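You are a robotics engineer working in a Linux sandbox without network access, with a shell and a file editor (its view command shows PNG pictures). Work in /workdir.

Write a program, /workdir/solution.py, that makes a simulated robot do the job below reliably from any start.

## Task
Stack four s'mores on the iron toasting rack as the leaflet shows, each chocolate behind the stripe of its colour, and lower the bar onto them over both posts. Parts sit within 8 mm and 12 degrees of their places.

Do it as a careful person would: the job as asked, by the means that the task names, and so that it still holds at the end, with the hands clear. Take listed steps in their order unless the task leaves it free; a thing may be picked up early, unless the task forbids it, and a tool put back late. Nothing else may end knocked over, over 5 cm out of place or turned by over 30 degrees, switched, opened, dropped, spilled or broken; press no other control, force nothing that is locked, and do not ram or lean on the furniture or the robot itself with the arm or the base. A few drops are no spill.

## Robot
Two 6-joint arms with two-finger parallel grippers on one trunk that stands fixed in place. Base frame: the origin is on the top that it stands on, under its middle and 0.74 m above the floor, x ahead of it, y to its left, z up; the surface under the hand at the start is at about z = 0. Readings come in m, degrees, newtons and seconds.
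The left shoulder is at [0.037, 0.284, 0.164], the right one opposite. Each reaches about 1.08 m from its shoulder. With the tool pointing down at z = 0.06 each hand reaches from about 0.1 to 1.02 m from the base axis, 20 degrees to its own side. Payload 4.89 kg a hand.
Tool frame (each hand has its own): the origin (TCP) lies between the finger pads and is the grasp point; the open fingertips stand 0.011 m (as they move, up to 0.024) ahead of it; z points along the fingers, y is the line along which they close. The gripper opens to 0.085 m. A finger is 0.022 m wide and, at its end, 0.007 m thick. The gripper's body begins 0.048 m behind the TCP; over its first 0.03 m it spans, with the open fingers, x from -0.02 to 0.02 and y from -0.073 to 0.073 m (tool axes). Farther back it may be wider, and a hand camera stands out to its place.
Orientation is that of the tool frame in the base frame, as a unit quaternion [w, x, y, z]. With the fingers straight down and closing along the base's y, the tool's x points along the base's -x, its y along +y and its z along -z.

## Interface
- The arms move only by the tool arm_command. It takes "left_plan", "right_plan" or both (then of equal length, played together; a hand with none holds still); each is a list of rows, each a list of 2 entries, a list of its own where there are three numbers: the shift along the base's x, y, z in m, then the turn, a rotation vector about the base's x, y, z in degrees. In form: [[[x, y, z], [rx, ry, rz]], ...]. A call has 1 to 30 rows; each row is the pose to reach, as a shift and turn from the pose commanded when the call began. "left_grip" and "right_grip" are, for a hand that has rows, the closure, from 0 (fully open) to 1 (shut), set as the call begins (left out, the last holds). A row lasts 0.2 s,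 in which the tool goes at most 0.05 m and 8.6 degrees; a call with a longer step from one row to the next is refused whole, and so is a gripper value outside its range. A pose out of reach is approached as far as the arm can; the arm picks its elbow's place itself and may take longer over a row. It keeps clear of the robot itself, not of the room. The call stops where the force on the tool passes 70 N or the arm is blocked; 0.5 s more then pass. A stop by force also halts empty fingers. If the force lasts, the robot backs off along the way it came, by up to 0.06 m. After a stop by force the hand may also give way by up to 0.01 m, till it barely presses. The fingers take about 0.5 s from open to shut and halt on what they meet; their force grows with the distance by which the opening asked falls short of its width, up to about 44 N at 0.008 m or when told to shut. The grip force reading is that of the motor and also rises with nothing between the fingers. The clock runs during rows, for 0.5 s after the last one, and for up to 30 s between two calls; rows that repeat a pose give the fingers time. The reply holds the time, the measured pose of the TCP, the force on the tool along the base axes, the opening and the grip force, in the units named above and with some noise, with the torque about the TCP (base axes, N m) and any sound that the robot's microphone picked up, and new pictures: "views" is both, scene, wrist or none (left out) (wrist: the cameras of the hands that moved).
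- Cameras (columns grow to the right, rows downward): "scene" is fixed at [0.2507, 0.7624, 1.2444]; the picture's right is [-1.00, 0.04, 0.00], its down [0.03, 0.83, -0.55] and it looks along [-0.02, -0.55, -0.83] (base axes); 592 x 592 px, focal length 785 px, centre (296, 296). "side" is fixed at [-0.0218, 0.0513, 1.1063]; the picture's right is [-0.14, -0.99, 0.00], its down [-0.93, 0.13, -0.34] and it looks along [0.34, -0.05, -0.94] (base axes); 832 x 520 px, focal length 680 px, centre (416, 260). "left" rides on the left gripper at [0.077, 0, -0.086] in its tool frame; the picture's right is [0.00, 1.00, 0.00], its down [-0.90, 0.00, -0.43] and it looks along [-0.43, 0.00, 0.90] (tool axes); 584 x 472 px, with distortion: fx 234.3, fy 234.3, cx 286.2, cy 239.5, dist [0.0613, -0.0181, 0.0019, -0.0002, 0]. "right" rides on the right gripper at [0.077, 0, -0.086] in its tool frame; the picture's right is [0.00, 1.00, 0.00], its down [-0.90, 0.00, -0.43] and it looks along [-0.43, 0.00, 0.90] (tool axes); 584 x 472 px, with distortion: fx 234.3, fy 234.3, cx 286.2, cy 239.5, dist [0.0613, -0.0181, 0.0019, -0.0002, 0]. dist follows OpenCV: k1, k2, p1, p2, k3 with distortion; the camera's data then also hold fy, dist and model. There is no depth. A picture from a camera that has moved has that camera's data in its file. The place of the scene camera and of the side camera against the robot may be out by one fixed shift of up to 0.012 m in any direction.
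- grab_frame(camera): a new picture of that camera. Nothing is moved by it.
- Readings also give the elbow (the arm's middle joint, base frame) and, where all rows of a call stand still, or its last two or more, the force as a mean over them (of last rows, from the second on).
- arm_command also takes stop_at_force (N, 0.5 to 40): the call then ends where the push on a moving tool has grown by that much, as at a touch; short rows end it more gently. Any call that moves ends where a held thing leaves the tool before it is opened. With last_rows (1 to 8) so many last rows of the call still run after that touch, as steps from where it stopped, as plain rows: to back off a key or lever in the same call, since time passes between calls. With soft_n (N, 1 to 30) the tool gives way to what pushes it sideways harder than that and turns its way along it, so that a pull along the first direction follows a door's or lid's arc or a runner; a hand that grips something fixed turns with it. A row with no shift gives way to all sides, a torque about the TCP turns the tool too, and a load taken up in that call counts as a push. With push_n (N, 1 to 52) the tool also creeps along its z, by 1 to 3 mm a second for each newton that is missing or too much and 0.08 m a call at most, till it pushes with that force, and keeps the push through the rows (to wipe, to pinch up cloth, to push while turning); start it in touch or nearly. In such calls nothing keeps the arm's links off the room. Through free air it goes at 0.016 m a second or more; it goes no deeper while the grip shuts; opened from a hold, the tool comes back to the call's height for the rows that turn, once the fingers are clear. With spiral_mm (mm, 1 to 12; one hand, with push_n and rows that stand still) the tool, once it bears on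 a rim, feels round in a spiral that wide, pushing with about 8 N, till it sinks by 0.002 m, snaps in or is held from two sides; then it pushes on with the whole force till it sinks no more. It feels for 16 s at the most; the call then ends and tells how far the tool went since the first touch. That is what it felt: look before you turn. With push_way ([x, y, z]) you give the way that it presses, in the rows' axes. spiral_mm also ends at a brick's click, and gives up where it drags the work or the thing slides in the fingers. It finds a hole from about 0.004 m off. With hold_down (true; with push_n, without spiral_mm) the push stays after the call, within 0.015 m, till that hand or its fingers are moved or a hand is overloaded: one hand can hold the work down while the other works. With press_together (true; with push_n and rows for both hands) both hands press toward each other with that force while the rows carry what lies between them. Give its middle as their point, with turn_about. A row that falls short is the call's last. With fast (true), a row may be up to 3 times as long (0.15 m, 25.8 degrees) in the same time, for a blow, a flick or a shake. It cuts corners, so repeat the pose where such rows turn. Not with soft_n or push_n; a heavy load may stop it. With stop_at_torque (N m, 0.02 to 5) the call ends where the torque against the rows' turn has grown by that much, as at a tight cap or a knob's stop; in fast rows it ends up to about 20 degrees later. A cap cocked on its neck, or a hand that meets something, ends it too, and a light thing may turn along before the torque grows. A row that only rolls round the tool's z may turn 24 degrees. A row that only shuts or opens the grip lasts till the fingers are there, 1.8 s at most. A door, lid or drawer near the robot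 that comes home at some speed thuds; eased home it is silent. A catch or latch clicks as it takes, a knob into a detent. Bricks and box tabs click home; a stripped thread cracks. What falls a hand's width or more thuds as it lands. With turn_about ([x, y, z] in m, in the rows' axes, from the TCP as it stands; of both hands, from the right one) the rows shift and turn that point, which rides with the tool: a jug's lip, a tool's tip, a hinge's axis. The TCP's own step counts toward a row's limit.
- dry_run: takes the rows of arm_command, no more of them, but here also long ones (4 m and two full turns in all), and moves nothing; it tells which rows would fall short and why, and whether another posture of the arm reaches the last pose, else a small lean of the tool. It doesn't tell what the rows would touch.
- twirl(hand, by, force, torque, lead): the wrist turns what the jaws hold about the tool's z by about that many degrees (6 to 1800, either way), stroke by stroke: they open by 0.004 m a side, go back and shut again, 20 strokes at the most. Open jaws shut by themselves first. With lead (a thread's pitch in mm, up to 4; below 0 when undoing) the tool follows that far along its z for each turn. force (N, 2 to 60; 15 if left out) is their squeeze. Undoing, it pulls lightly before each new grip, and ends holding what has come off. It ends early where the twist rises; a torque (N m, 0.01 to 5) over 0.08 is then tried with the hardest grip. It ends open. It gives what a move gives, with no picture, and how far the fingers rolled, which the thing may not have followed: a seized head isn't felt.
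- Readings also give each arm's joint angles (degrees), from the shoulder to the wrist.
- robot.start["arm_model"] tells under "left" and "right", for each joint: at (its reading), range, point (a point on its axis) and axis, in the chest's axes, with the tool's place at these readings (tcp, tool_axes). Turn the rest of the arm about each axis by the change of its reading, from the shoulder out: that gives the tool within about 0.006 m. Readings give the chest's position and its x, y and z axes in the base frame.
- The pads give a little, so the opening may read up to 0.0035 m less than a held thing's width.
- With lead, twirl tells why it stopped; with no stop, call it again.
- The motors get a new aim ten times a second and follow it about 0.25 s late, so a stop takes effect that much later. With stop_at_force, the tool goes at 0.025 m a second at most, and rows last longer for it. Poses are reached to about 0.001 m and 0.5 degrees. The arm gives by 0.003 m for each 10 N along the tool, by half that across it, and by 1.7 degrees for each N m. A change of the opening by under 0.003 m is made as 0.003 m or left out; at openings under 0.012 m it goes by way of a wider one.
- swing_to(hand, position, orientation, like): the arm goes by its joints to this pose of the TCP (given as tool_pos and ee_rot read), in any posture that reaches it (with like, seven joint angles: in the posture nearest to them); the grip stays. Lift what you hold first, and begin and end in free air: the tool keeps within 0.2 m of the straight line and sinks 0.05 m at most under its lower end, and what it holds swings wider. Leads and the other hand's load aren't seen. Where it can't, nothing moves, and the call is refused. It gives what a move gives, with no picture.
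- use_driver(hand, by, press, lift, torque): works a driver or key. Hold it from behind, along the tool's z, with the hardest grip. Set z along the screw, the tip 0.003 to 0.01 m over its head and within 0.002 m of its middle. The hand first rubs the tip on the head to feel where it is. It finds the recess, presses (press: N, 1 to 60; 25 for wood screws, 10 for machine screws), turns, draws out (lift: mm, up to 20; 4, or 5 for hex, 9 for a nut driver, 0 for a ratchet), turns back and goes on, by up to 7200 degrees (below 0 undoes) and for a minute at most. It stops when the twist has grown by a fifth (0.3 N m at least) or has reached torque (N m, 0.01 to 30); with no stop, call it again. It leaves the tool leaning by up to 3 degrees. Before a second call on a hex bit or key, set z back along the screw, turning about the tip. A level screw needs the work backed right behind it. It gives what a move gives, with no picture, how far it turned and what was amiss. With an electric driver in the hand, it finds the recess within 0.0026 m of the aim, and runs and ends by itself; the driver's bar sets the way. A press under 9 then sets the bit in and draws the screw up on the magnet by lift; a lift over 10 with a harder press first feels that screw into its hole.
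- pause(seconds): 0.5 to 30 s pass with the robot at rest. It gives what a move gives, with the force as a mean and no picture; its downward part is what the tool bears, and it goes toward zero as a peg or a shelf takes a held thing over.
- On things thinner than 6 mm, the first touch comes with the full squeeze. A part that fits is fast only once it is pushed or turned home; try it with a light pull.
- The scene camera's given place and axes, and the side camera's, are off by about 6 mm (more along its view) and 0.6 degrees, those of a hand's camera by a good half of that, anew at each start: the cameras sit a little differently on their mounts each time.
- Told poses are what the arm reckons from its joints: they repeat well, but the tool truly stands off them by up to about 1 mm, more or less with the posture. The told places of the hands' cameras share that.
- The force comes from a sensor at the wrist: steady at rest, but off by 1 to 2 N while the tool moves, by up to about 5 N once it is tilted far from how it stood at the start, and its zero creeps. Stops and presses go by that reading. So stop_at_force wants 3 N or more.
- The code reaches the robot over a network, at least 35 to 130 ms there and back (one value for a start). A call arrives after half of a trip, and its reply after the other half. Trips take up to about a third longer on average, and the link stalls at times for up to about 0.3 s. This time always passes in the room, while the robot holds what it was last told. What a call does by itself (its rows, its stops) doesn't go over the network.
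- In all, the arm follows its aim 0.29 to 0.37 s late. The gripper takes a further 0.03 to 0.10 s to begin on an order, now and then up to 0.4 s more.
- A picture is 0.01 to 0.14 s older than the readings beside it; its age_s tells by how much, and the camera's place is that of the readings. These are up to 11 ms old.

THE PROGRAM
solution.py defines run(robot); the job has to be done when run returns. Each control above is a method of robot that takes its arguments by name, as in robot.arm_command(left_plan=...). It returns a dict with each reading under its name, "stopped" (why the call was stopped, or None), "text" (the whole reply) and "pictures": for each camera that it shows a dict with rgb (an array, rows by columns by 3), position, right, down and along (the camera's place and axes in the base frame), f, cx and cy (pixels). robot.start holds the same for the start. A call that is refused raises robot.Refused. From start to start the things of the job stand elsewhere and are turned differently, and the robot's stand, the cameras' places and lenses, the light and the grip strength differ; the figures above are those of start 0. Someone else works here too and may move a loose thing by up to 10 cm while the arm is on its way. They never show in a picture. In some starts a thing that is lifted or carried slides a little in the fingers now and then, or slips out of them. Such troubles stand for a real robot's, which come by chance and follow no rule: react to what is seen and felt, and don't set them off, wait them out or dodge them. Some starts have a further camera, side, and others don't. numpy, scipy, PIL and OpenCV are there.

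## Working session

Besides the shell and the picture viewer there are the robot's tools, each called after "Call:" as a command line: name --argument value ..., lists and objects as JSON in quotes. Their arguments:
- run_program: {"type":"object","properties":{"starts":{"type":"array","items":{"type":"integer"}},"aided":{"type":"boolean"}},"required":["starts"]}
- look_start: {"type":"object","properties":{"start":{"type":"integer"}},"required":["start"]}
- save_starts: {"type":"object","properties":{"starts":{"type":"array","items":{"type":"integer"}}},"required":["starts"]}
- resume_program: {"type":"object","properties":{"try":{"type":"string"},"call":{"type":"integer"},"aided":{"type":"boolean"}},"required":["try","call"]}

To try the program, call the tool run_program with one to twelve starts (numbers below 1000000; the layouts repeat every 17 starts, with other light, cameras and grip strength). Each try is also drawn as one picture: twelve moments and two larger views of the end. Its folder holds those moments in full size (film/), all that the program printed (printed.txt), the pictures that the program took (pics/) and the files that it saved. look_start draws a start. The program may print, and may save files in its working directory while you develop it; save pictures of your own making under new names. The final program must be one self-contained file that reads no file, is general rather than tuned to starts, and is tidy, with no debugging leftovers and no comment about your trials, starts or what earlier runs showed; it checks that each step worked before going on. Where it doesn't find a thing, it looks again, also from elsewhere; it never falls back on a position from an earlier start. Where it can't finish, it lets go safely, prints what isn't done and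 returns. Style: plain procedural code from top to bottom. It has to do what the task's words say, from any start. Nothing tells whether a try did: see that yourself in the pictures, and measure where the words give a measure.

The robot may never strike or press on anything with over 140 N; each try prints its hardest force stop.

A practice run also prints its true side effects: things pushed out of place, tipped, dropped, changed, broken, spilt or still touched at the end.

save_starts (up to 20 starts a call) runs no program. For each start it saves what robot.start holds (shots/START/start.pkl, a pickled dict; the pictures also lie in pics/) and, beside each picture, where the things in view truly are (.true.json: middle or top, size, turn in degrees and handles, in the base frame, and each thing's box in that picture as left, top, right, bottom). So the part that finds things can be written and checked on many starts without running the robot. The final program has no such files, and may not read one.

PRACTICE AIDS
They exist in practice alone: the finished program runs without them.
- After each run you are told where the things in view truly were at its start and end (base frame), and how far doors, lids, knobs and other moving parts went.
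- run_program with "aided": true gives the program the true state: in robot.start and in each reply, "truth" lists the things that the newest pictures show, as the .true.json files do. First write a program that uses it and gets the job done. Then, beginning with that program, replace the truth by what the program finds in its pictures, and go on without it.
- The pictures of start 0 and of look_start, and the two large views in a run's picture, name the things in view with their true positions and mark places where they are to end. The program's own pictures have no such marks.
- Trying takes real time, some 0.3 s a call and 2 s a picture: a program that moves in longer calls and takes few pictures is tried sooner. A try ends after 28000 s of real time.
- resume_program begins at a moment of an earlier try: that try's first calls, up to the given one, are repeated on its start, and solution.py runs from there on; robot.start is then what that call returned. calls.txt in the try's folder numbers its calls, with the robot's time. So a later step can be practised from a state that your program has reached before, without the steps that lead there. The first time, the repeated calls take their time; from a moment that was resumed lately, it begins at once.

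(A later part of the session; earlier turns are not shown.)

Call:
run_program --starts '[148,153,155]' --aided true

```text
start 148: the program ran to its end; ended at 576 s after 181 calls; force stops 0; side effects: none; picture: runs/027_start148/film.png
truly, at the start (base frame, m): iron toasting rack middle [0.271, -0.002, 0.038], turned -91.0 degrees; graham cracker middle [0.334, 0.263, 0.018], turned -102.0 degrees; graham cracker middle [0.339, 0.351, 0.018], turned -88.0 degrees; graham cracker middle [0.246, 0.276, 0.018], turned -86.0 degrees; graham cracker middle [0.253, 0.359, 0.018], turned -91.0 degrees; graham cracker middle [0.337, -0.26, 0.018], turned -94.0 degrees; graham cracker middle [0.34, -0.338, 0.018], turned -86.0 degrees; graham cracker middle [0.253, -0.275, 0.018], turned -85.0 degrees; graham cracker middle [0.256, -0.36, 0.018], turned -84.0 degrees; milk chocolate square middle [0.435, 0.12, 0.019], turned -90.0 degrees; white chocolate square middle [0.435, 0.267, 0.019], turned -90.0 degrees; milk chocolate square middle [0.433, 0.183, 0.019], turned -93.0 degrees; white chocolate square middle [0.433, 0.324, 0.019], turned -87.0 degrees; marshmallow middle [0.148, -0.018, 0.015], turned -73.0 degrees; marshmallow middle [0.441, -0.1, 0.023], turned 8.0 degrees; marshmallow middle [0.469, 0.038, 0.015], turned -144.0 degrees
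truly, at the end (base frame, m): iron toasting rack middle [0.271, -0.002, 0.038], turned -91.0 degrees; graham cracker middle [0.334, 0.263, 0.018], turned -102.0 degrees; graham cracker middle [0.339, 0.351, 0.018], turned -88.0 degrees; graham cracker middle [0.246, 0.276, 0.018], turned -86.0 degrees; graham cracker middle [0.253, 0.359, 0.018], turned -91.0 degrees; graham cracker middle [0.337, -0.26, 0.018], turned -94.0 degrees; graham cracker middle [0.34, -0.338, 0.018], turned -86.0 degrees; graham cracker middle [0.253, -0.275, 0.018], turned -85.0 degrees; graham cracker middle [0.256, -0.36, 0.018], turned -84.0 degrees; milk chocolate square middle [0.435, 0.12, 0.019], turned -90.0 degrees; white chocolate square middle [0.435, 0.267, 0.019], turned -90.0 degrees; milk chocolate square middle [0.428, 0.185, 0.019], turned -91.0 degrees; white chocolate square middle [0.433, 0.324, 0.019], turned -87.0 degrees; marshmallow middle [0.148, -0.018, 0.015], turned -73.0 degrees; marshmallow middle [0.475, -0.099, 0.019], turned 11.0 degrees; marshmallow middle [0.469, 0.038, 0.015], turned -144.0 degrees
Looking again, as the bar is not where it was.
Looking again, as the bar is not where it was.
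Looking again, as the fingers missed the bar.
Looking again, as the fingers missed the bar.
STUCK [0, 0, 0, 0]

start 153: the program ran to its end; ended at 313 s after 99 calls; force stops 0; side effects: none; picture: runs/027_start153/film.png
truly, at the start (base frame, m): iron toasting rack middle [0.254, -0.007, 0.038], turned -90.0 degrees; graham cracker middle [0.341, 0.271, 0.018], turned -92.0 degrees; graham cracker middle [0.338, 0.362, 0.018], turned -94.0 degrees; graham cracker middle [0.26, 0.283, 0.018], turned -88.0 degrees; graham cracker middle [0.261, 0.372, 0.018], turned -94.0 degrees; graham cracker middle [0.34, -0.267, 0.018], turned -84.0 degrees; graham cracker middle [0.337, -0.372, 0.018], turned -88.0 degrees; graham cracker middle [0.253, -0.28, 0.018], turned -93.0 degrees; graham cracker middle [0.255, -0.362, 0.018], turned -88.0 degrees; milk chocolate square middle [0.435, 0.12, 0.019], turned -90.0 degrees; white chocolate square middle [0.432, 0.28, 0.019], turned -89.0 degrees; milk chocolate square middle [0.435, 0.193, 0.019], turned -90.0 degrees; white chocolate square middle [0.433, 0.336, 0.019], turned -87.0 degrees; marshmallow middle [0.158, -0.08, 0.015], turned 146.0 degrees; marshmallow middle [0.438, -0.06, 0.015], turned -95.0 degrees; marshmallow middle [0.53, -0.433, 0.015], turned 53.0 degrees
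truly, at the end (base frame, m): iron toasting rack middle [0.254, -0.007, 0.038], turned -90.0 degrees; graham cracker middle [0.341, 0.271, 0.018], turned -92.0 degrees; graham cracker middle [0.338, 0.362, 0.018], turned -94.0 degrees; graham cracker middle [0.26, 0.283, 0.018], turned -88.0 degrees; graham cracker middle [0.261, 0.372, 0.018], turned -94.0 degrees; graham cracker middle [0.34, -0.267, 0.018], turned -84.0 degrees; graham cracker middle [0.337, -0.372, 0.018], turned -88.0 degrees; graham cracker middle [0.253, -0.28, 0.018], turned -93.0 degrees; graham cracker middle [0.255, -0.362, 0.018], turned -88.0 degrees; milk chocolate square middle [0.435, 0.12, 0.019], turned -90.0 degrees; white chocolate square middle [0.432, 0.28, 0.019], turned -89.0 degrees; milk chocolate square middle [0.435, 0.193, 0.019], turned -90.0 degrees; white chocolate square middle [0.433, 0.336, 0.019], turned -87.0 degrees; marshmallow middle [0.158, -0.08, 0.015], turned 146.0 degrees; marshmallow middle [0.438, -0.06, 0.015], turned -95.0 degrees; marshmallow middle [0.53, -0.433, 0.015], turned 53.0 degrees
Looking again, as neither arm can carry the bar.
Looking again, as neither arm can carry the bar.
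Looking again, as neither arm can carry the bar.
Looking again, as neither arm can carry the bar.
STUCK [0, 0, 0, 0]

start 155: the program ran to its end; ended at 358 s after 118 calls; force stops 0; side effects: none; picture: runs/027_start155/film.png
truly, at the start (base frame, m): iron toasting rack middle [0.27, 0.1, 0.038], turned -90.0 degrees; graham cracker middle [0.347, 0.363, 0.018], turned -94.0 degrees; graham cracker middle [0.339, 0.461, 0.018], turned -104.0 degrees; graham cracker middle [0.252, 0.371, 0.018], turned -106.0 degrees; graham cracker middle [0.257, 0.449, 0.018], turned -91.0 degrees; graham cracker middle [0.334, -0.166, 0.018], turned -94.0 degrees; graham cracker middle [0.342, -0.262, 0.018], turned -97.0 degrees; graham cracker middle [0.246, -0.167, 0.018], turned -87.0 degrees; graham cracker middle [0.253, -0.259, 0.018], turned -91.0 degrees; milk chocolate square middle [0.434, 0.237, 0.019], turned -87.0 degrees; white chocolate square middle [0.433, 0.352, 0.019], turned -94.0 degrees; milk chocolate square middle [0.435, 0.294, 0.019], turned -90.0 degrees; white chocolate square middle [0.436, 0.412, 0.019], turned -91.0 degrees; marshmallow middle [0.476, -0.002, 0.019], turned 17.0 degrees; marshmallow middle [0.149, -0.064, 0.015], turned 167.0 degrees; marshmallow middle [0.069, -0.205, 0.015], turned -129.0 degrees
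truly, at the end (base frame, m): iron toasting rack middle [0.27, 0.1, 0.038], turned -90.0 degrees; graham cracker middle [0.347, 0.363, 0.018], turned -94.0 degrees; graham cracker middle [0.339, 0.461, 0.018], turned -104.0 degrees; graham cracker middle [0.252, 0.371, 0.018], turned -106.0 degrees; graham cracker middle [0.257, 0.449, 0.018], turned -91.0 degrees; graham cracker middle [0.334, -0.166, 0.018], turned -94.0 degrees; graham cracker middle [0.342, -0.262, 0.018], turned -97.0 degrees; graham cracker middle [0.246, -0.167, 0.018], turned -87.0 degrees; graham cracker middle [0.253, -0.259, 0.018], turned -91.0 degrees; milk chocolate square middle [0.434, 0.237, 0.019], turned -87.0 degrees; white chocolate square middle [0.433, 0.352, 0.019], turned -94.0 degrees; milk chocolate square middle [0.435, 0.294, 0.019], turned -90.0 degrees; white chocolate square middle [0.436, 0.412, 0.019], turned -91.0 degrees; marshmallow middle [0.476, -0.002, 0.019], turned 17.0 degrees; marshmallow middle [0.149, -0.064, 0.015], turned 167.0 degrees; marshmallow middle [0.069, -0.205, 0.015], turned -129.0 degrees
Looking again, as neither arm can carry the bar.
Looking again, as neither arm can carry the bar.
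Looking again, as neither arm can carry the bar.
Looking again, as neither arm can carry the bar.
STUCK [0, 0, 0, 0]
```

```bash
cd /workdir; for s in 148 153 155; do echo == $s; grep -B1 -E "SURVEY|INJECT|!!!|FAILED|SWING|leaned|refused" runs/027_start$s/log.txt | grep -E "SURVEY|INJECT|!!!|FAILED|SWING|leaned|refused|lowered" | sed 's/rack ([^)]*) bar (/bar (/; s/leaflet.*//; s/^\[ *[0-9]*s t=//; s/ hold.*//; s/-> bay None/->/' | cut -c1-130 ; done
```

```text
== 148
88] SURVEY to view 14 bar (363.5,-7.0,0.0 yaw 88.5 tilt 0) 
161]   lowered: left 0.1  off [ 0.4 -0.   0.1] F [-0.6, 0.0, -3.6] T [0.07, -0.04, 0.09]
161] INJECT case 0 (375.1,-7.3,98.9 yaw 88.5 tilt 75)
323] SURVEY to view 33 bar (423.8,-2.6,16.1 yaw 90.8 tilt 19) 
335] !!! Looking again, as the bar is not where it was.
361] SURVEY to view 42 bar (424.0,-2.7,16.1 yaw 91.0 tilt 19) 
385] !!! Looking again, as the bar is not where it was.
411] SURVEY to view 51 bar (420.7,-3.3,26.2 yaw 90.6 tilt 13) 
476] !!! Looking again, as the fingers missed the bar.
504] SURVEY to view 62 bar (419.9,-3.4,25.8 yaw 90.7 tilt 2) 
549] !!! Looking again, as the fingers missed the bar.
== 153
87] SURVEY to view 14 bar (348.5,-9.1,0.0 yaw 95.5 tilt 0) 
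159]   lowered: left -0.2  off [-0.2  0.4 -0.2] F [2.0, 0.5, -1.2] T [0.01, 0.34, -0.11]
159] INJECT case 0 (360.0,-8.0,98.9 yaw 95.5 tilt 75)
188] SURVEY to view 25 bar (363.4,-7.6,12.6 yaw 97.4 tilt 83) 
188] !!! Looking again, as neither arm can carry the bar.
244] SURVEY to view 33 bar (363.4,-7.7,12.6 yaw 97.4 tilt 83) 
244] !!! Looking again, as neither arm can carry the bar.
279] SURVEY to view 41 bar (363.4,-7.9,12.6 yaw 97.3 tilt 83) 
279] !!! Looking again, as neither arm can carry the bar.
313] SURVEY to view 49 bar (363.6,-8.1,12.6 yaw 97.4 tilt 83) 
313] !!! Looking again, as neither arm can carry the bar.
== 155
144] SURVEY to view 26 bar (365.3,120.7,0.0 yaw 86.8 tilt 0) 
212]   lowered: left -0.4  off [-0.8 -0.1 -0.4] F [-2.8, -0.1, -1.7] T [-0.05, -0.4, -0.06]
212] INJECT case 2 (353.7,121.3,98.9 yaw 86.8 tilt 75)
219] SWING (419.9,117.1,359.6 yaw -93.1 tilt 75)
239] SURVEY to view 37 bar (345.9,122.0,11.6 yaw 86.6 tilt 90) 
239] !!! Looking again, as neither arm can carry the bar.
294] SURVEY to view 45 bar (345.8,122.1,11.6 yaw 86.7 tilt 90) 
294] !!! Looking again, as neither arm can carry the bar.
326] SURVEY to view 53 bar (345.9,122.2,11.6 yaw 86.8 tilt 90) 
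326] !!! Looking again, as neither arm can carry the bar.
358] SURVEY to view 61 bar (345.9,122.1,11.6 yaw 86.6 tilt 90) 
358] !!! Looking again, as neither arm can carry the bar.
```

```bash
cd /workdir && ls && wc -l src/*.py && cat src/60_bar.py
```

```text
J.pkl
S.pkl
__pycache__
base.txt
build.sh
c1.pkl
c2.pkl
cal.pkl
cases
dev.py
ed.py
evalcases.py
exp
kin.py
lib.py
mkcases.py
mont.py
o1.txt
o2.txt
pics
reach.pkl
runs
shots
solution.py
src
src_bak1
src_bak2
src_bak3
src_bak4
src_bak5
start0
story.py
t.py
t2.py
v
w43.pkl
w47.pkl
   19 src/00_head.py
   64 src/05_shapes.py
  201 src/10_core.py
  353 src/20_search.py
  302 src/30_arms.py
  218 src/40_survey.py
  413 src/50_stack.py
  132 src/60_bar.py
   62 src/70_run.py
  120 src/90_debug.py
 1884 total


# ---------------------------------------------------------------- the bar

CAMERA_AT = np.array([0.077, 0, -0.086])
# Shifts along and across the rack at which the eyes are offered to the posts, one after the other.
OFFERS = ((0, 0), (0, 0.002), (0, -0.002), (0.002, 0), (-0.002, 0), (0.002, 0.002), (-0.002, -0.002),
          (0.002, -0.002), (-0.002, 0.002))


def overhead(pose, level, side):
    """The tool's pose with the camera straight above the rack or the bar, which lies across the picture."""
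    axes = pointing_down(yaw_of(pose) + side)
    return frame(pose[:3, 3] + (0, 0, level + 0.21) - axes @ CAMERA_AT, axes)


def ends_off(pose, goal):
    """How far each end of the bar is from its goal, in the goal's axes."""
    return apply(inverse(goal) @ pose, ENDS) - ENDS


def lies_flat(world, pose):
    """Whether the bar lies upright on the bare table."""
    return np.allclose(pose, on_table(pose)) and not floor_under(world, apply(pose, np.linspace(*ENDS, 30))).any()


def plan_bar(world, goal):
    """The easiest way to take the bar to a pose. From its side, it is brought to where it tips upright."""
    bar, points, jobs = world["bar"], obstacles(world, world["bar"]), []
    for twin, end, heel in product(twins(bar["pose"], "bar"), twins(goal, "bar"), (0, 12, -12)):
        start, roll = twin @ rolled(heel - roll_of(twin)), roll_of(twin)
        if abs(roll) > 50:
            end = raised(end @ rolled(-47 * np.sign(roll)), 0.008)
        for hand, lean, rise in product(SIDE, LEANS[:5], (0, 0.008)):
            grip = raised(hold("bar", lean), rise)
            cost = sum(burden(world, hand, pose @ grip, "bar", points) for pose in (start, end))
            cost += 400 * rise + abs(heel) / 3 + 10 * (start[:3, 0] @ end[:3, 0] < 0)
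            jobs += [{"thing": bar, "hand": hand, "hold": grip, "from": start, "to": end, "bay": None, "side": side,
                      "roll": roll - heel,
                      "cost": cost + sum(strain(hand, overhead(pose, EYE_TOP, side)) for pose in (start, end))}
                     for side in (90, -90)]
    for job in sorted(jobs, key=lambda job: job["cost"]):
        if job["cost"] < np.inf and can_do(world, job):
            return job
    world["blocked"].clear()
    raise Trouble("neither arm can carry the bar")


def see_eyes(view, pose):
    """The bar's pose as its outline and the holes of its eyes tell it."""
    seen = fit_pose([view], pose, SHAPES["bar"], (0.003, 0.003, 0, 0, 0, 1))
    if tilt_of(pose) < 45:
        seen = fit_pose([view], seen, SHAPES["eyes"], (0.002, 0.002, 0.001, 0, 0, 0.5), (3, 2, 2))
    if likeness(view, seen, "bar") < 0.5 or gap(seen, pose) > 0.005:
        raise Trouble("the bar is not where it was")
    return raised(seen, pose[2, 3] - seen[2, 3])


def pick_up_bar(world, job):
    """Grips the bar by its handle."""
    hand, nominal = job["hand"], job["hold"]
    view, = look_from(world, {hand: overhead(job["from"], EYE_TOP, job["side"])})
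    seen = see_eyes(view, job["from"] @ rolled(job["roll"]))
    pose = seen @ rolled(-job["roll"])
    travel(world, {hand: raised(pose @ nominal, HOVER)}, WIDTH["bar"] + PLAY + 0.008 * (abs(job["roll"]) > 8))
    see_again(look(world, hand), seen, "bar", 0.004)
    reach_down(world, job, pose)
    see_again(look(world, hand), seen, "bar", 0.004, 0.45)
    close_on(world, job, pose, GRIP["bar"])
    # The flat pads square the handle up, so of its turns in the hand only that about the closing line is left.
    pitch = turn_of(job["hold"][:3, :3] @ nominal[:3, :3].T)[1]
    job["hold"] = frame(job["hold"][:3, 3] * (1, 0, 1), turn(y=pitch) @ nominal[:3, :3])


def bar_off(world, job, goal):
    return ends_off(tool_pose(world, job["hand"]) @ inverse(job["hold"]), goal)


def thread(world, job, rack):
    """Feels both eyes onto the posts. An eye that lands on a tip stops the hand or tilts it."""
    hand = job["hand"]
    for shift in OFFERS:
        above = raised(rack @ frame((*shift, 0)), POST_TOP + 0.006)
        if lower(world, hand, above @ job["hold"]) > 0.003:
            raise Trouble("the bar met something above the posts")
        for _ in range(6):
            if np.abs(bar_off(world, job, above)[:, :2]).max() > 0.0007:
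                follow(world, {hand: [above @ job["hold"]] * 2})
        lower(world, hand, raised(tool_pose(world, hand), -0.016))
        if bar_off(world, job, rack)[:, 2].max() < POST_TOP - 0.007:
            return
        lift(world, hand, 0.016)
    raise Trouble("the eyes do not go over the posts")


def put_bar_on(world):
    """Lowers the bar over both posts onto the s'mores."""
    job = plan_bar(world, raised(world["rack"], STACK_TOP))
    hand = job["hand"]
    view, = look_from(world, {hand: overhead(job["to"], POST_TOP - STACK_TOP, job["side"])})
    rack = max(twins(see_rack(world, view), "bar"), key=lambda twin: twin[:3, 0] @ job["to"][:3, 0])
    pick_up_bar(world, job)
    view = carry(world, job, raised(rack, STACK_TOP))
    see_rack(world, view, [("bar", view["tool"] @ inverse(job["hold"]))])
    thread(world, job, rack)
    tool = tool_pose(world, hand)
    lower(world, hand, raised(tool, STACK_TOP - bar_off(world, job, rack)[:, 2].mean()))
    world["bar"]["pose"] = raised(rack, STACK_TOP)
    let_go(world, job)


def put_bar_aside(world):
    """Lays the bar where it lay at first, and lets go once it touches the table."""
    job = plan_bar(world, world["bar_home"])
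    pick_up_bar(world, job)
    lift(world, job["hand"], 0.03)
    carry(world, job, job["to"])
    lower(world, job["hand"], raised(job["to"], -0.008) @ job["hold"])
    world["bar"]["pose"] = world["bar_home"]
    let_go(world, job)


def bar_is_on(world):
    """Whether, seen from above, the bar rests on the four s'mores with a post through each eye."""
    hand, tool = min(((hand, overhead(world["rack"], POST_TOP, side)) for hand, side in product(SIDE, (90, -90))),
                     key=lambda way: strain(*way) + (way[0] != world["hand"]))
    take_turn(world, hand)
    view, = look_from(world, {hand: tool})
    goal = raised(see_rack(world, view), STACK_TOP)
    pose = fit_pose([view], goal, SHAPES["bar"], (0.003, 0.003, 0.003, 0, 0.5, 1))
    return (likeness(view, pose, "bar") > 0.55 and (np.abs(ends_off(pose, goal)) < (0.003, 0.003, 0.005)).all()
            and not [stack.pop() for stack in world["stacks"] if top_is_gone(world, [view], stack)])
```

```bash
cd /workdir && cat src/00_head.py src/70_run.py build.sh
```

```text
"""Stacks four s'mores on the toasting rack and lowers the bar onto them.

The hand cameras survey the table, and the outlines of the things are fitted to the edges in the pictures. Each
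part is looked at before it is gripped, in the hand above its place, and once it has been set down. Whenever a
check fails, the hand lets go safely and the table is surveyed anew.
"""
from functools import partial
from itertools import islice, product

import cv2
import numpy as np
from scipy import fft, ndimage
from scipy.optimize import least_squares, linear_sum_assignment
from scipy.spatial.transform import Rotation


class Trouble(Exception):
    """A step did not go as it should."""



# ---------------------------------------------------------------- the job

def clear_hands(world):
    """Puts back what a hand still holds, and takes both hands out of the way."""
    job = world["job"]
    if job and holding(world, job):
        hand, thing = job["hand"], job["thing"]
        path = route(world, hand, tool_pose(world, hand), raised(job["back"], HOVER),
                     loaded_boxes(thing["kind"], job["hold"]), thing)
        if path and gap(tool_pose(world, hand), job["back"]) > 0.003:
            follow(world, {hand: path})
        lower(world, hand, job["back"])
    if job:
        let_go(world, job)
    for hand in sorted(SIDE, key=lambda hand: hand != world["hand"]):
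        park(world, hand)


def next_stage(world):
    """Surveys the table and does the stage that is due; tells whether the job is done."""
    survey(world)
    for thing in sorted(world["loose"], key=lambda thing: thing["pose"][2, 3]):
        accept(world, thing)
    complete = layers_done(world) == len(LAYERS)
    bar, on_rack = world["bar"]["pose"], over_the_bays(world, world["bar"])
    if complete and on_rack and bar_is_on(world):
        return True
    # A bar that has fallen has to be laid flat before it is used, and it may hide a part that is missing.
    if on_rack or bar is not None and not lies_flat(world, bar) and (complete or any_missing(world)):
        put_bar_aside(world)
        return False
    if not complete:
        stack_layer(world)
        return False
    if bar is None:
        raise Trouble("the bar is not to be seen")
    put_bar_on(world)
    return bar_is_on(world)


def run(robot):
    world = {"robot": robot, "now": dict(robot.start), "mounts": {}, "surveys": 0, "hand": "left", "job": None,
             "refused": [], "blocked": [], "attempts": [], "spots": [],
             "rack": None, "leaflet": None, "boards": None, "bar": {"kind": "bar", "pose": None}, "bar_home": None,
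             "loose": [], "stacks": [[] for _ in BAYS], "white_bays": None, "white_above": None}
    done, setbacks = False, (Trouble, robot.Refused, ValueError, cv2.error)
    for _ in range(50):
        try:
            done = done or next_stage(world)
        except setbacks as trouble:
            print(f"Looking again, as {trouble}.")
        try:
            clear_hands(world)
            if done:
                print("The four s'mores are stacked and the bar is on them.")
                return
        except setbacks as trouble:
            print(f"The hands are not clear yet, as {trouble}.")
    print(f"Not done: the bays hold {[len(stack) for stack in world['stacks']]} of {len(LAYERS)} parts each, "
          f"and the bar is {'' if done else 'not '}on.")
#!/bin/sh
cd /workdir
if [ "$1" = final ]; then cat src/[0-8]*.py > solution.py; else cat src/*.py > solution.py; fi
python3 -m py_compile solution.py && wc -l solution.py
```

```bash
cd /workdir && sed -i 's/rolled(-47 \* np.sign(roll))/rolled(-45 * np.sign(roll))/' src/60_bar.py && grep -n "np.sign(roll)" src/60_bar.py && ./build.sh final && awk 'length > 120 {print FILENAME": "FNR": "length}' solution.py; cat src/05_shapes.py src/10_core.py
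```

```text
33:            end = raised(end @ rolled(-45 * np.sign(roll)), 0.008)
1764 solution.py
solution.py: 556: 121
# ---------------------------------------------------------------- the things (sizes in m)

def box(centre, size):
    return np.array(list(product((-0.5, 0.5), repeat=3))) * size + centre


def slab(x, y, length, width, top):
    return box((x, y, top / 2), (length, width, top))


def disc(centre, radius, count=12):
    angles = np.arange(count) * 2 * np.pi / count
    return np.column_stack([np.cos(angles), np.sin(angles), 0 * angles]) * radius + centre


def lattice(centre, size, spacing=0.007):
    return np.array(list(product(*(np.linspace(-s / 2, s / 2, int(np.ceil(s / spacing)) + 1) for s in size)))) + centre


def barrel(x, profile, count=24):
    return np.vstack([disc((x, 0, z), radius, count) for radius, z in profile])


PLATE_TOP, BOARD_TOP, RAIL_TOP, POST_TOP = 0.006, 0.008, 0.015, 0.075
BAYS = (-0.12, -0.04, 0.04, 0.12)
POSTS = (-0.178, 0.178)
ENDS = np.array([(x, 0, 0) for x in POSTS])
STRIPE_Y = -0.043
WIDTH = {"cracker": 0.056, "chocolate": 0.04, "marshmallow": 0.032, "bar": 0.018}
HEIGHT = {"cracker": 0.0065, "chocolate": 0.007, "marshmallow": 0.03}
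LAYERS = ("cracker", "chocolate", "marshmallow", "cracker")
HANDLE_TOP, EYE_TOP = 0.024, 0.01
STACK_TOP = PLATE_TOP + sum(HEIGHT[kind] for kind in LAYERS)
DOTS = list(product((-0.014, 0, 0.014), repeat=2))

# Slabs as x, y, length, width and top. The boards that the food lies on are screwed to the table as a group.
PLATE = (0, -0.005, 0.39, 0.094, PLATE_TOP)
BOARDS = [(0, -0.316, 0.16, 0.17, BOARD_TOP), (0, 0.316, 0.16, 0.17, BOARD_TOP),
          (0.138, -0.23, 0.056, 0.27, BOARD_TOP), (0.138, 0.23, 0.052, 0.29, BOARD_TOP)]
RAILS = ([(x, y, 0.005, 0.148, RAIL_TOP) for x, y in product((-0.058, -0.028, 0.03, 0.06), (-0.316, 0.316))]
         + [(x, 0.23, 0.005, 0.266, RAIL_TOP) for x in (0.127, 0.149)])
SLABS = {"rack": np.array([PLATE]), "boards": np.array(BOARDS + RAILS)}

# A shape is a list of convex bodies: corners, contrast of the inside, spacing of the points on the outline.
# The rack and the bar have their origin on their underside, the food in its middle.
LIGHT, DARK, ANY = (1 / 3,) * 3, (-1 / 3,) * 3, (0, 0, 0)
SHAPES = {
    "boards": [(slab(*board), ANY, 0.012) for board in BOARDS],
    "rack": [(slab(*PLATE), ANY, 0.008)]
    + [(box((x, STRIPE_Y, PLATE_TOP), (0.04, 0.01, 0)), LIGHT, 0.0025) for x in BAYS],
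    "cracker": [(box((0, 0, 0), (0.0556, 0.0556, 0.006)), ANY, 0.004)]
    + [(disc((x, y, 0.00325), 0.0012, 8), DARK, 0.001) for x, y in DOTS],
    "chocolate": [(np.vstack([box((0, 0, -0.0015), (0.04, 0.04, 0.004)), box((0, 0, 0.0035), (0.037, 0.037, 0))]),
                   ANY, 0.002)]
    + [(box((0, 0, 0.003), size), DARK, 0.003) for size in ((0.036, 0.003, 0), (0.003, 0.036, 0))],
    "marshmallow": [(barrel(0, [(0.0132, -0.0154), (0.0156, -0.0112), (0.0161, 0), (0.0156, 0.0112),
                                (0.0132, 0.0154)]), ANY, 0.002)],
    "bar": [(box((0, 0, 0.014), (0.077, 0.018, 0.02)), ANY, 0.003)]
    + [(box((x, 0, 0.002), (0.13, 0.0166, 0.004)), ANY, 0.003) for x in (-0.105, 0.105)]
    + [(barrel(x, [(0.0116, 0), (0.0116, EYE_TOP)]), ANY, 0.003) for x in POSTS]
    + [(disc((x, 0, EYE_TOP), 0.0048), ANY, 0.002) for x in POSTS],
    "eyes": [(disc((x, 0, EYE_TOP), 0.0048, 24), ANY, 0.0012) for x in POSTS],
    "leaflet": [(np.array([(0, -0.21, 0), (0, 0.21, 0), (0.137, -0.21, 0.265), (0.137, 0.21, 0.265)]), LIGHT, 0.008)],
}
# ---------------------------------------------------------------- poses

def frame(position=(0, 0, 0), rotation=np.eye(3)):
    pose = np.eye(4)
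    pose[:3, :3], pose[:3, 3] = rotation, position
    return pose


def turn(x=0.0, y=0.0, z=0.0):
    """Rotation matrix of a rotation vector in degrees."""
    return cv2.Rodrigues(np.radians([x, y, z]).astype(float))[0]


def turn_of(rotation):
    return Rotation.from_matrix(rotation).as_rotvec(degrees=True)


def yaw_of(pose):
    return np.degrees(np.arctan2(pose[1, 0], pose[0, 0]))


def tilt_of(pose):
    """Angle between a thing's own axis and the vertical, 0 to 90 degrees."""
    return np.degrees(np.arccos(min(1.0, abs(pose[2, 2]))))


def roll_of(pose):
    return np.degrees(np.arctan2(pose[2, 1], pose[2, 2]))


def rolled(angle):
    """A roll of the bar about the middle of its handle."""
    middle = np.array([0, 0, HANDLE_TOP / 2])
    return frame(middle - turn(x=angle) @ middle, turn(x=angle))


def wrap(angle, period=360.0):
    return (angle + period / 2) % period - period / 2


def apply(pose, points):
    return np.asarray(points) @ pose[:3, :3].T + pose[:3, 3]


def shifted(pose, shift):
    return frame(pose[:3, 3] + shift, pose[:3, :3])


def gap(a, b):
    """Level distance between two poses."""
    return np.linalg.norm(a[:2, 3] - b[:2, 3])


def pointing_down(yaw, lean=0.0):
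    """Tool axes, leaning about the line along which the fingers close."""
    return turn(z=yaw) @ turn(y=180 + lean)


def raised(pose, height):
    return shifted(pose, (0, 0, height))


def inverse(pose):
    return np.linalg.inv(pose)


def tip_depth(opening):
    """How far the fingertips stand ahead of the TCP."""
    return np.interp(opening, [0.017, 0.034, 0.047, 0.0595, 0.0724, 0.0853],
                     [0.0242, 0.0231, 0.0215, 0.0191, 0.0155, 0.011])


# ---------------------------------------------------------------- pictures

def project(view, points):
    """Pixels of base-frame points; far outside the picture where they can't be seen."""
    local = (np.asarray(points) - view["pose"][:3, 3]) @ view["pose"][:3, :3]
    depth = np.maximum(local[..., 2], 1e-3)
    x, y = local[..., 0] / depth, local[..., 1] / depth
    k1, k2, p1, p2, k3 = view["dist"]
    r2 = np.minimum(x * x + y * y, 3.0)
    grow = 1 + r2 * (k1 + r2 * (k2 + r2 * k3))
    u = x * grow + 2 * p1 * x * y / (1 + (r2 >= 3) * (x * x + y * y)) + p2 * (r2 + 2 * np.minimum(x * x, 3))
    v = y * grow + 2 * p2 * x * y / (1 + (r2 >= 3) * (x * x + y * y)) + p1 * (r2 + 2 * np.minimum(y * y, 3))
    return np.clip(np.stack([u, v], -1) * view["focal"] + view["centre"], -5000, 5000)


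def sample(image, pixels):
    pixels = np.asarray(pixels, np.float32)
    return cv2.remap(image, pixels[..., 0], pixels[..., 1], cv2.INTER_LINEAR)


def blot(view, mask, points, margin=3):
    """Clears the outline of a convex body from a mask."""
    hull = cv2.convexHull(np.round(project(view, points)).astype(np.int32))
    cv2.fillConvexPoly(mask, hull, 0)
    if margin:
        cv2.polylines(mask, [hull], True, 0, 2 * margin)


def make_view(hand, picture, tool, opening, mount):
    """A hand camera's picture with its pose and a mask of what the gripper leaves free."""
    told = frame(picture["position"], np.column_stack([picture[k] for k in ("right", "down", "along")]))
    rgb = cv2.GaussianBlur(picture["rgb"].astype(np.float32), (0, 0), 0.7)
    view = {"hand": hand, "rgb": rgb, "told": told, "pose": told @ mount, "tool": tool, "dist": picture["dist"],
            "focal": np.array([picture["f"], picture["fy"]]), "centre": np.array([picture["cx"], picture["cy"]])}
    free = np.zeros(rgb.shape[:2], np.float32)
    free[2:-2, 2:-2] = 1
    half, tip = opening / 2, tip_depth(opening)
    for side in (-1, 1):
        pad = [(x, side * y, z) for x in (-0.011, 0.011) for y in (half, half + 0.008) for z in (tip, tip - 0.04)]
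        links = [(x, side * y, z) for x in (-0.016, 0.016)
                 for y, z in ((half + 0.002, tip - 0.04), (half + 0.024, tip - 0.037), (0.07, -0.066),
                              (0.06, -0.08), (min(half, 0.012), -0.075))]
        blot(view, free, apply(tool, pad), 2)
        blot(view, free, apply(tool, links), 4)
    blot(view, free, apply(tool, box((0, 0, -0.068), (0.04, 0.07, 0.03))), 4)
    view["free"] = free
    return view


def outline(view, pose, body, spacing):
    """Points on the silhouette of a convex body (in its own frame) and their outward normals in the picture."""
    pixels = project(view, apply(pose, body)).astype(np.float32)
    corners = cv2.convexHull(pixels, returnPoints=False)[:, 0]
    ahead = np.roll(corners, -1)
    run = np.concatenate([[0], np.cumsum(np.linalg.norm(body[ahead] - body[corners], axis=1))])
    count = max(8, int(run[-1] / spacing))
    along = (np.arange(count) + 0.5) * run[-1] / count
    side = np.minimum(np.searchsorted(run, along, "right") - 1, len(corners) - 1)
    share = ((along - run[side]) / (run[side + 1] - run[side] + 1e-9))[:, None]
    start, edge = body[corners[side]], body[ahead[side]] - body[corners[side]]
    points = start + share * edge
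    tangent = project(view, apply(pose, points + 0.02 * edge)) - project(view, apply(pose, points))
    normals = tangent[:, ::-1] * (1, -1)
    return points, normals / (np.linalg.norm(normals, axis=1, keepdims=True) + 1e-9)


def find_edges(view, pose, shape, reach):
    """Looks up to reach pixels to either side of a shape's outlines for the edges in the picture."""
    pieces = [outline(view, pose, body, spacing) for body, _, spacing in shape]
    points, normals = (np.vstack(part) for part in zip(*pieces))
    piece = np.repeat(np.arange(len(shape)), [len(p) for p, _ in pieces])
    inside = np.array([contrast for _, contrast, _ in shape], float)[piece]
    steps = np.arange(-reach - 1.5, reach + 1.6, 0.5)
    pixels = project(view, apply(pose, points))
    line = pixels[:, None] + steps[:, None] * normals[:, None]
    profile, free = sample(view["rgb"], line), sample(view["free"], line) > 0.99
    fall = (profile[:, :-4] - profile[:, 4:]) / (profile.mean(1, keepdims=True) + 10)
    strength = np.where(inside.any(1)[:, None], (fall * inside[:, None]).sum(2), np.sqrt((fall ** 2).mean(2)))
    middle = strength[:, 1:-1]
    peaks = (middle >= strength[:, :-2]) & (middle > strength[:, 2:]) & free[:, 3:-3] & (middle > 0)
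    merit = peaks * np.sqrt(np.abs(middle)) * np.exp(-0.5 * (steps[3:-3] / reach) ** 2)
    rows, best = np.arange(len(points)), merit.argmax(1)
    before, peak, after = (strength[rows, best + k] for k in range(3))
    offset = steps[3:-3][best] + 0.25 * (before - after) / np.minimum(before - 2 * peak + after, -1e-6)
    seen = free[:, len(steps) // 2]
    weight = seen * peaks[rows, best] * np.clip((peak - 0.02) / 0.08, 0, 1)
    return {"points": points, "normals": normals, "piece": piece, "seen": seen, "weight": weight,
            "offset": offset * (weight > 0), "pixels": pixels}


def match(edges, chosen=True):
    """Share of the visible outline that lies on an edge."""
    hit = edges["weight"] * np.exp(-0.5 * (edges["offset"] / 1.3) ** 2)
    return (hit * chosen).sum() / max((edges["seen"] * chosen).sum(), 1)


def fit(scenes, sigma, reaches, start=0.0):
    """Least-squares parameters that lay shapes on their edges; scenes(d) lists (view, pose, shape)."""
    sigma = np.asarray(sigma, float)
    d = np.zeros(len(sigma)) + start
    for reach in reaches:
        found = [find_edges(view, pose, shape, reach) for view, pose, shape in scenes(d)]

        def across(trial):
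            return np.concatenate([((project(view, apply(pose, e["points"])) - e["pixels"]) * e["normals"]).sum(1)
                                   for (view, pose, _), e in zip(scenes(trial), found)])

        slope = np.column_stack([across(d + 0.01 * s) * 100 for s in np.diag(sigma)])
        offset, weight = (np.concatenate([e[k] for e in found]) for k in ("offset", "weight"))
        step = np.zeros(len(d))
        for scale in np.geomspace(reach, max(0.6, reach / 5), 5):
            trust = weight / (1 + ((offset - slope @ step) / scale) ** 2) ** 2
            step = np.linalg.solve(slope.T @ (slope * trust[:, None]) + np.eye(len(d)),
                                   slope.T @ (offset * trust) - d / sigma)
        d = d + step * sigma
    return d


def nudged(pose, d):
    """A pose shifted along the base axes and turned about its own middle."""
    return frame(pose[:3, 3] + d[:3], turn(*d[3:6]) @ pose[:3, :3])


def fit_pose(views, pose, shape, sigma, reaches=(6, 4, 2, 2)):
    """Refines a pose; sigma tells how far it may be off in x, y, z and in the turns about them."""
    moving = np.flatnonzero(sigma)
    spread = np.eye(6)[:, moving]
    d = fit(lambda d: [(view, nudged(pose, spread @ d), shape) for view in views], np.array(sigma)[moving], reaches)
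    return nudged(pose, spread @ d)
```

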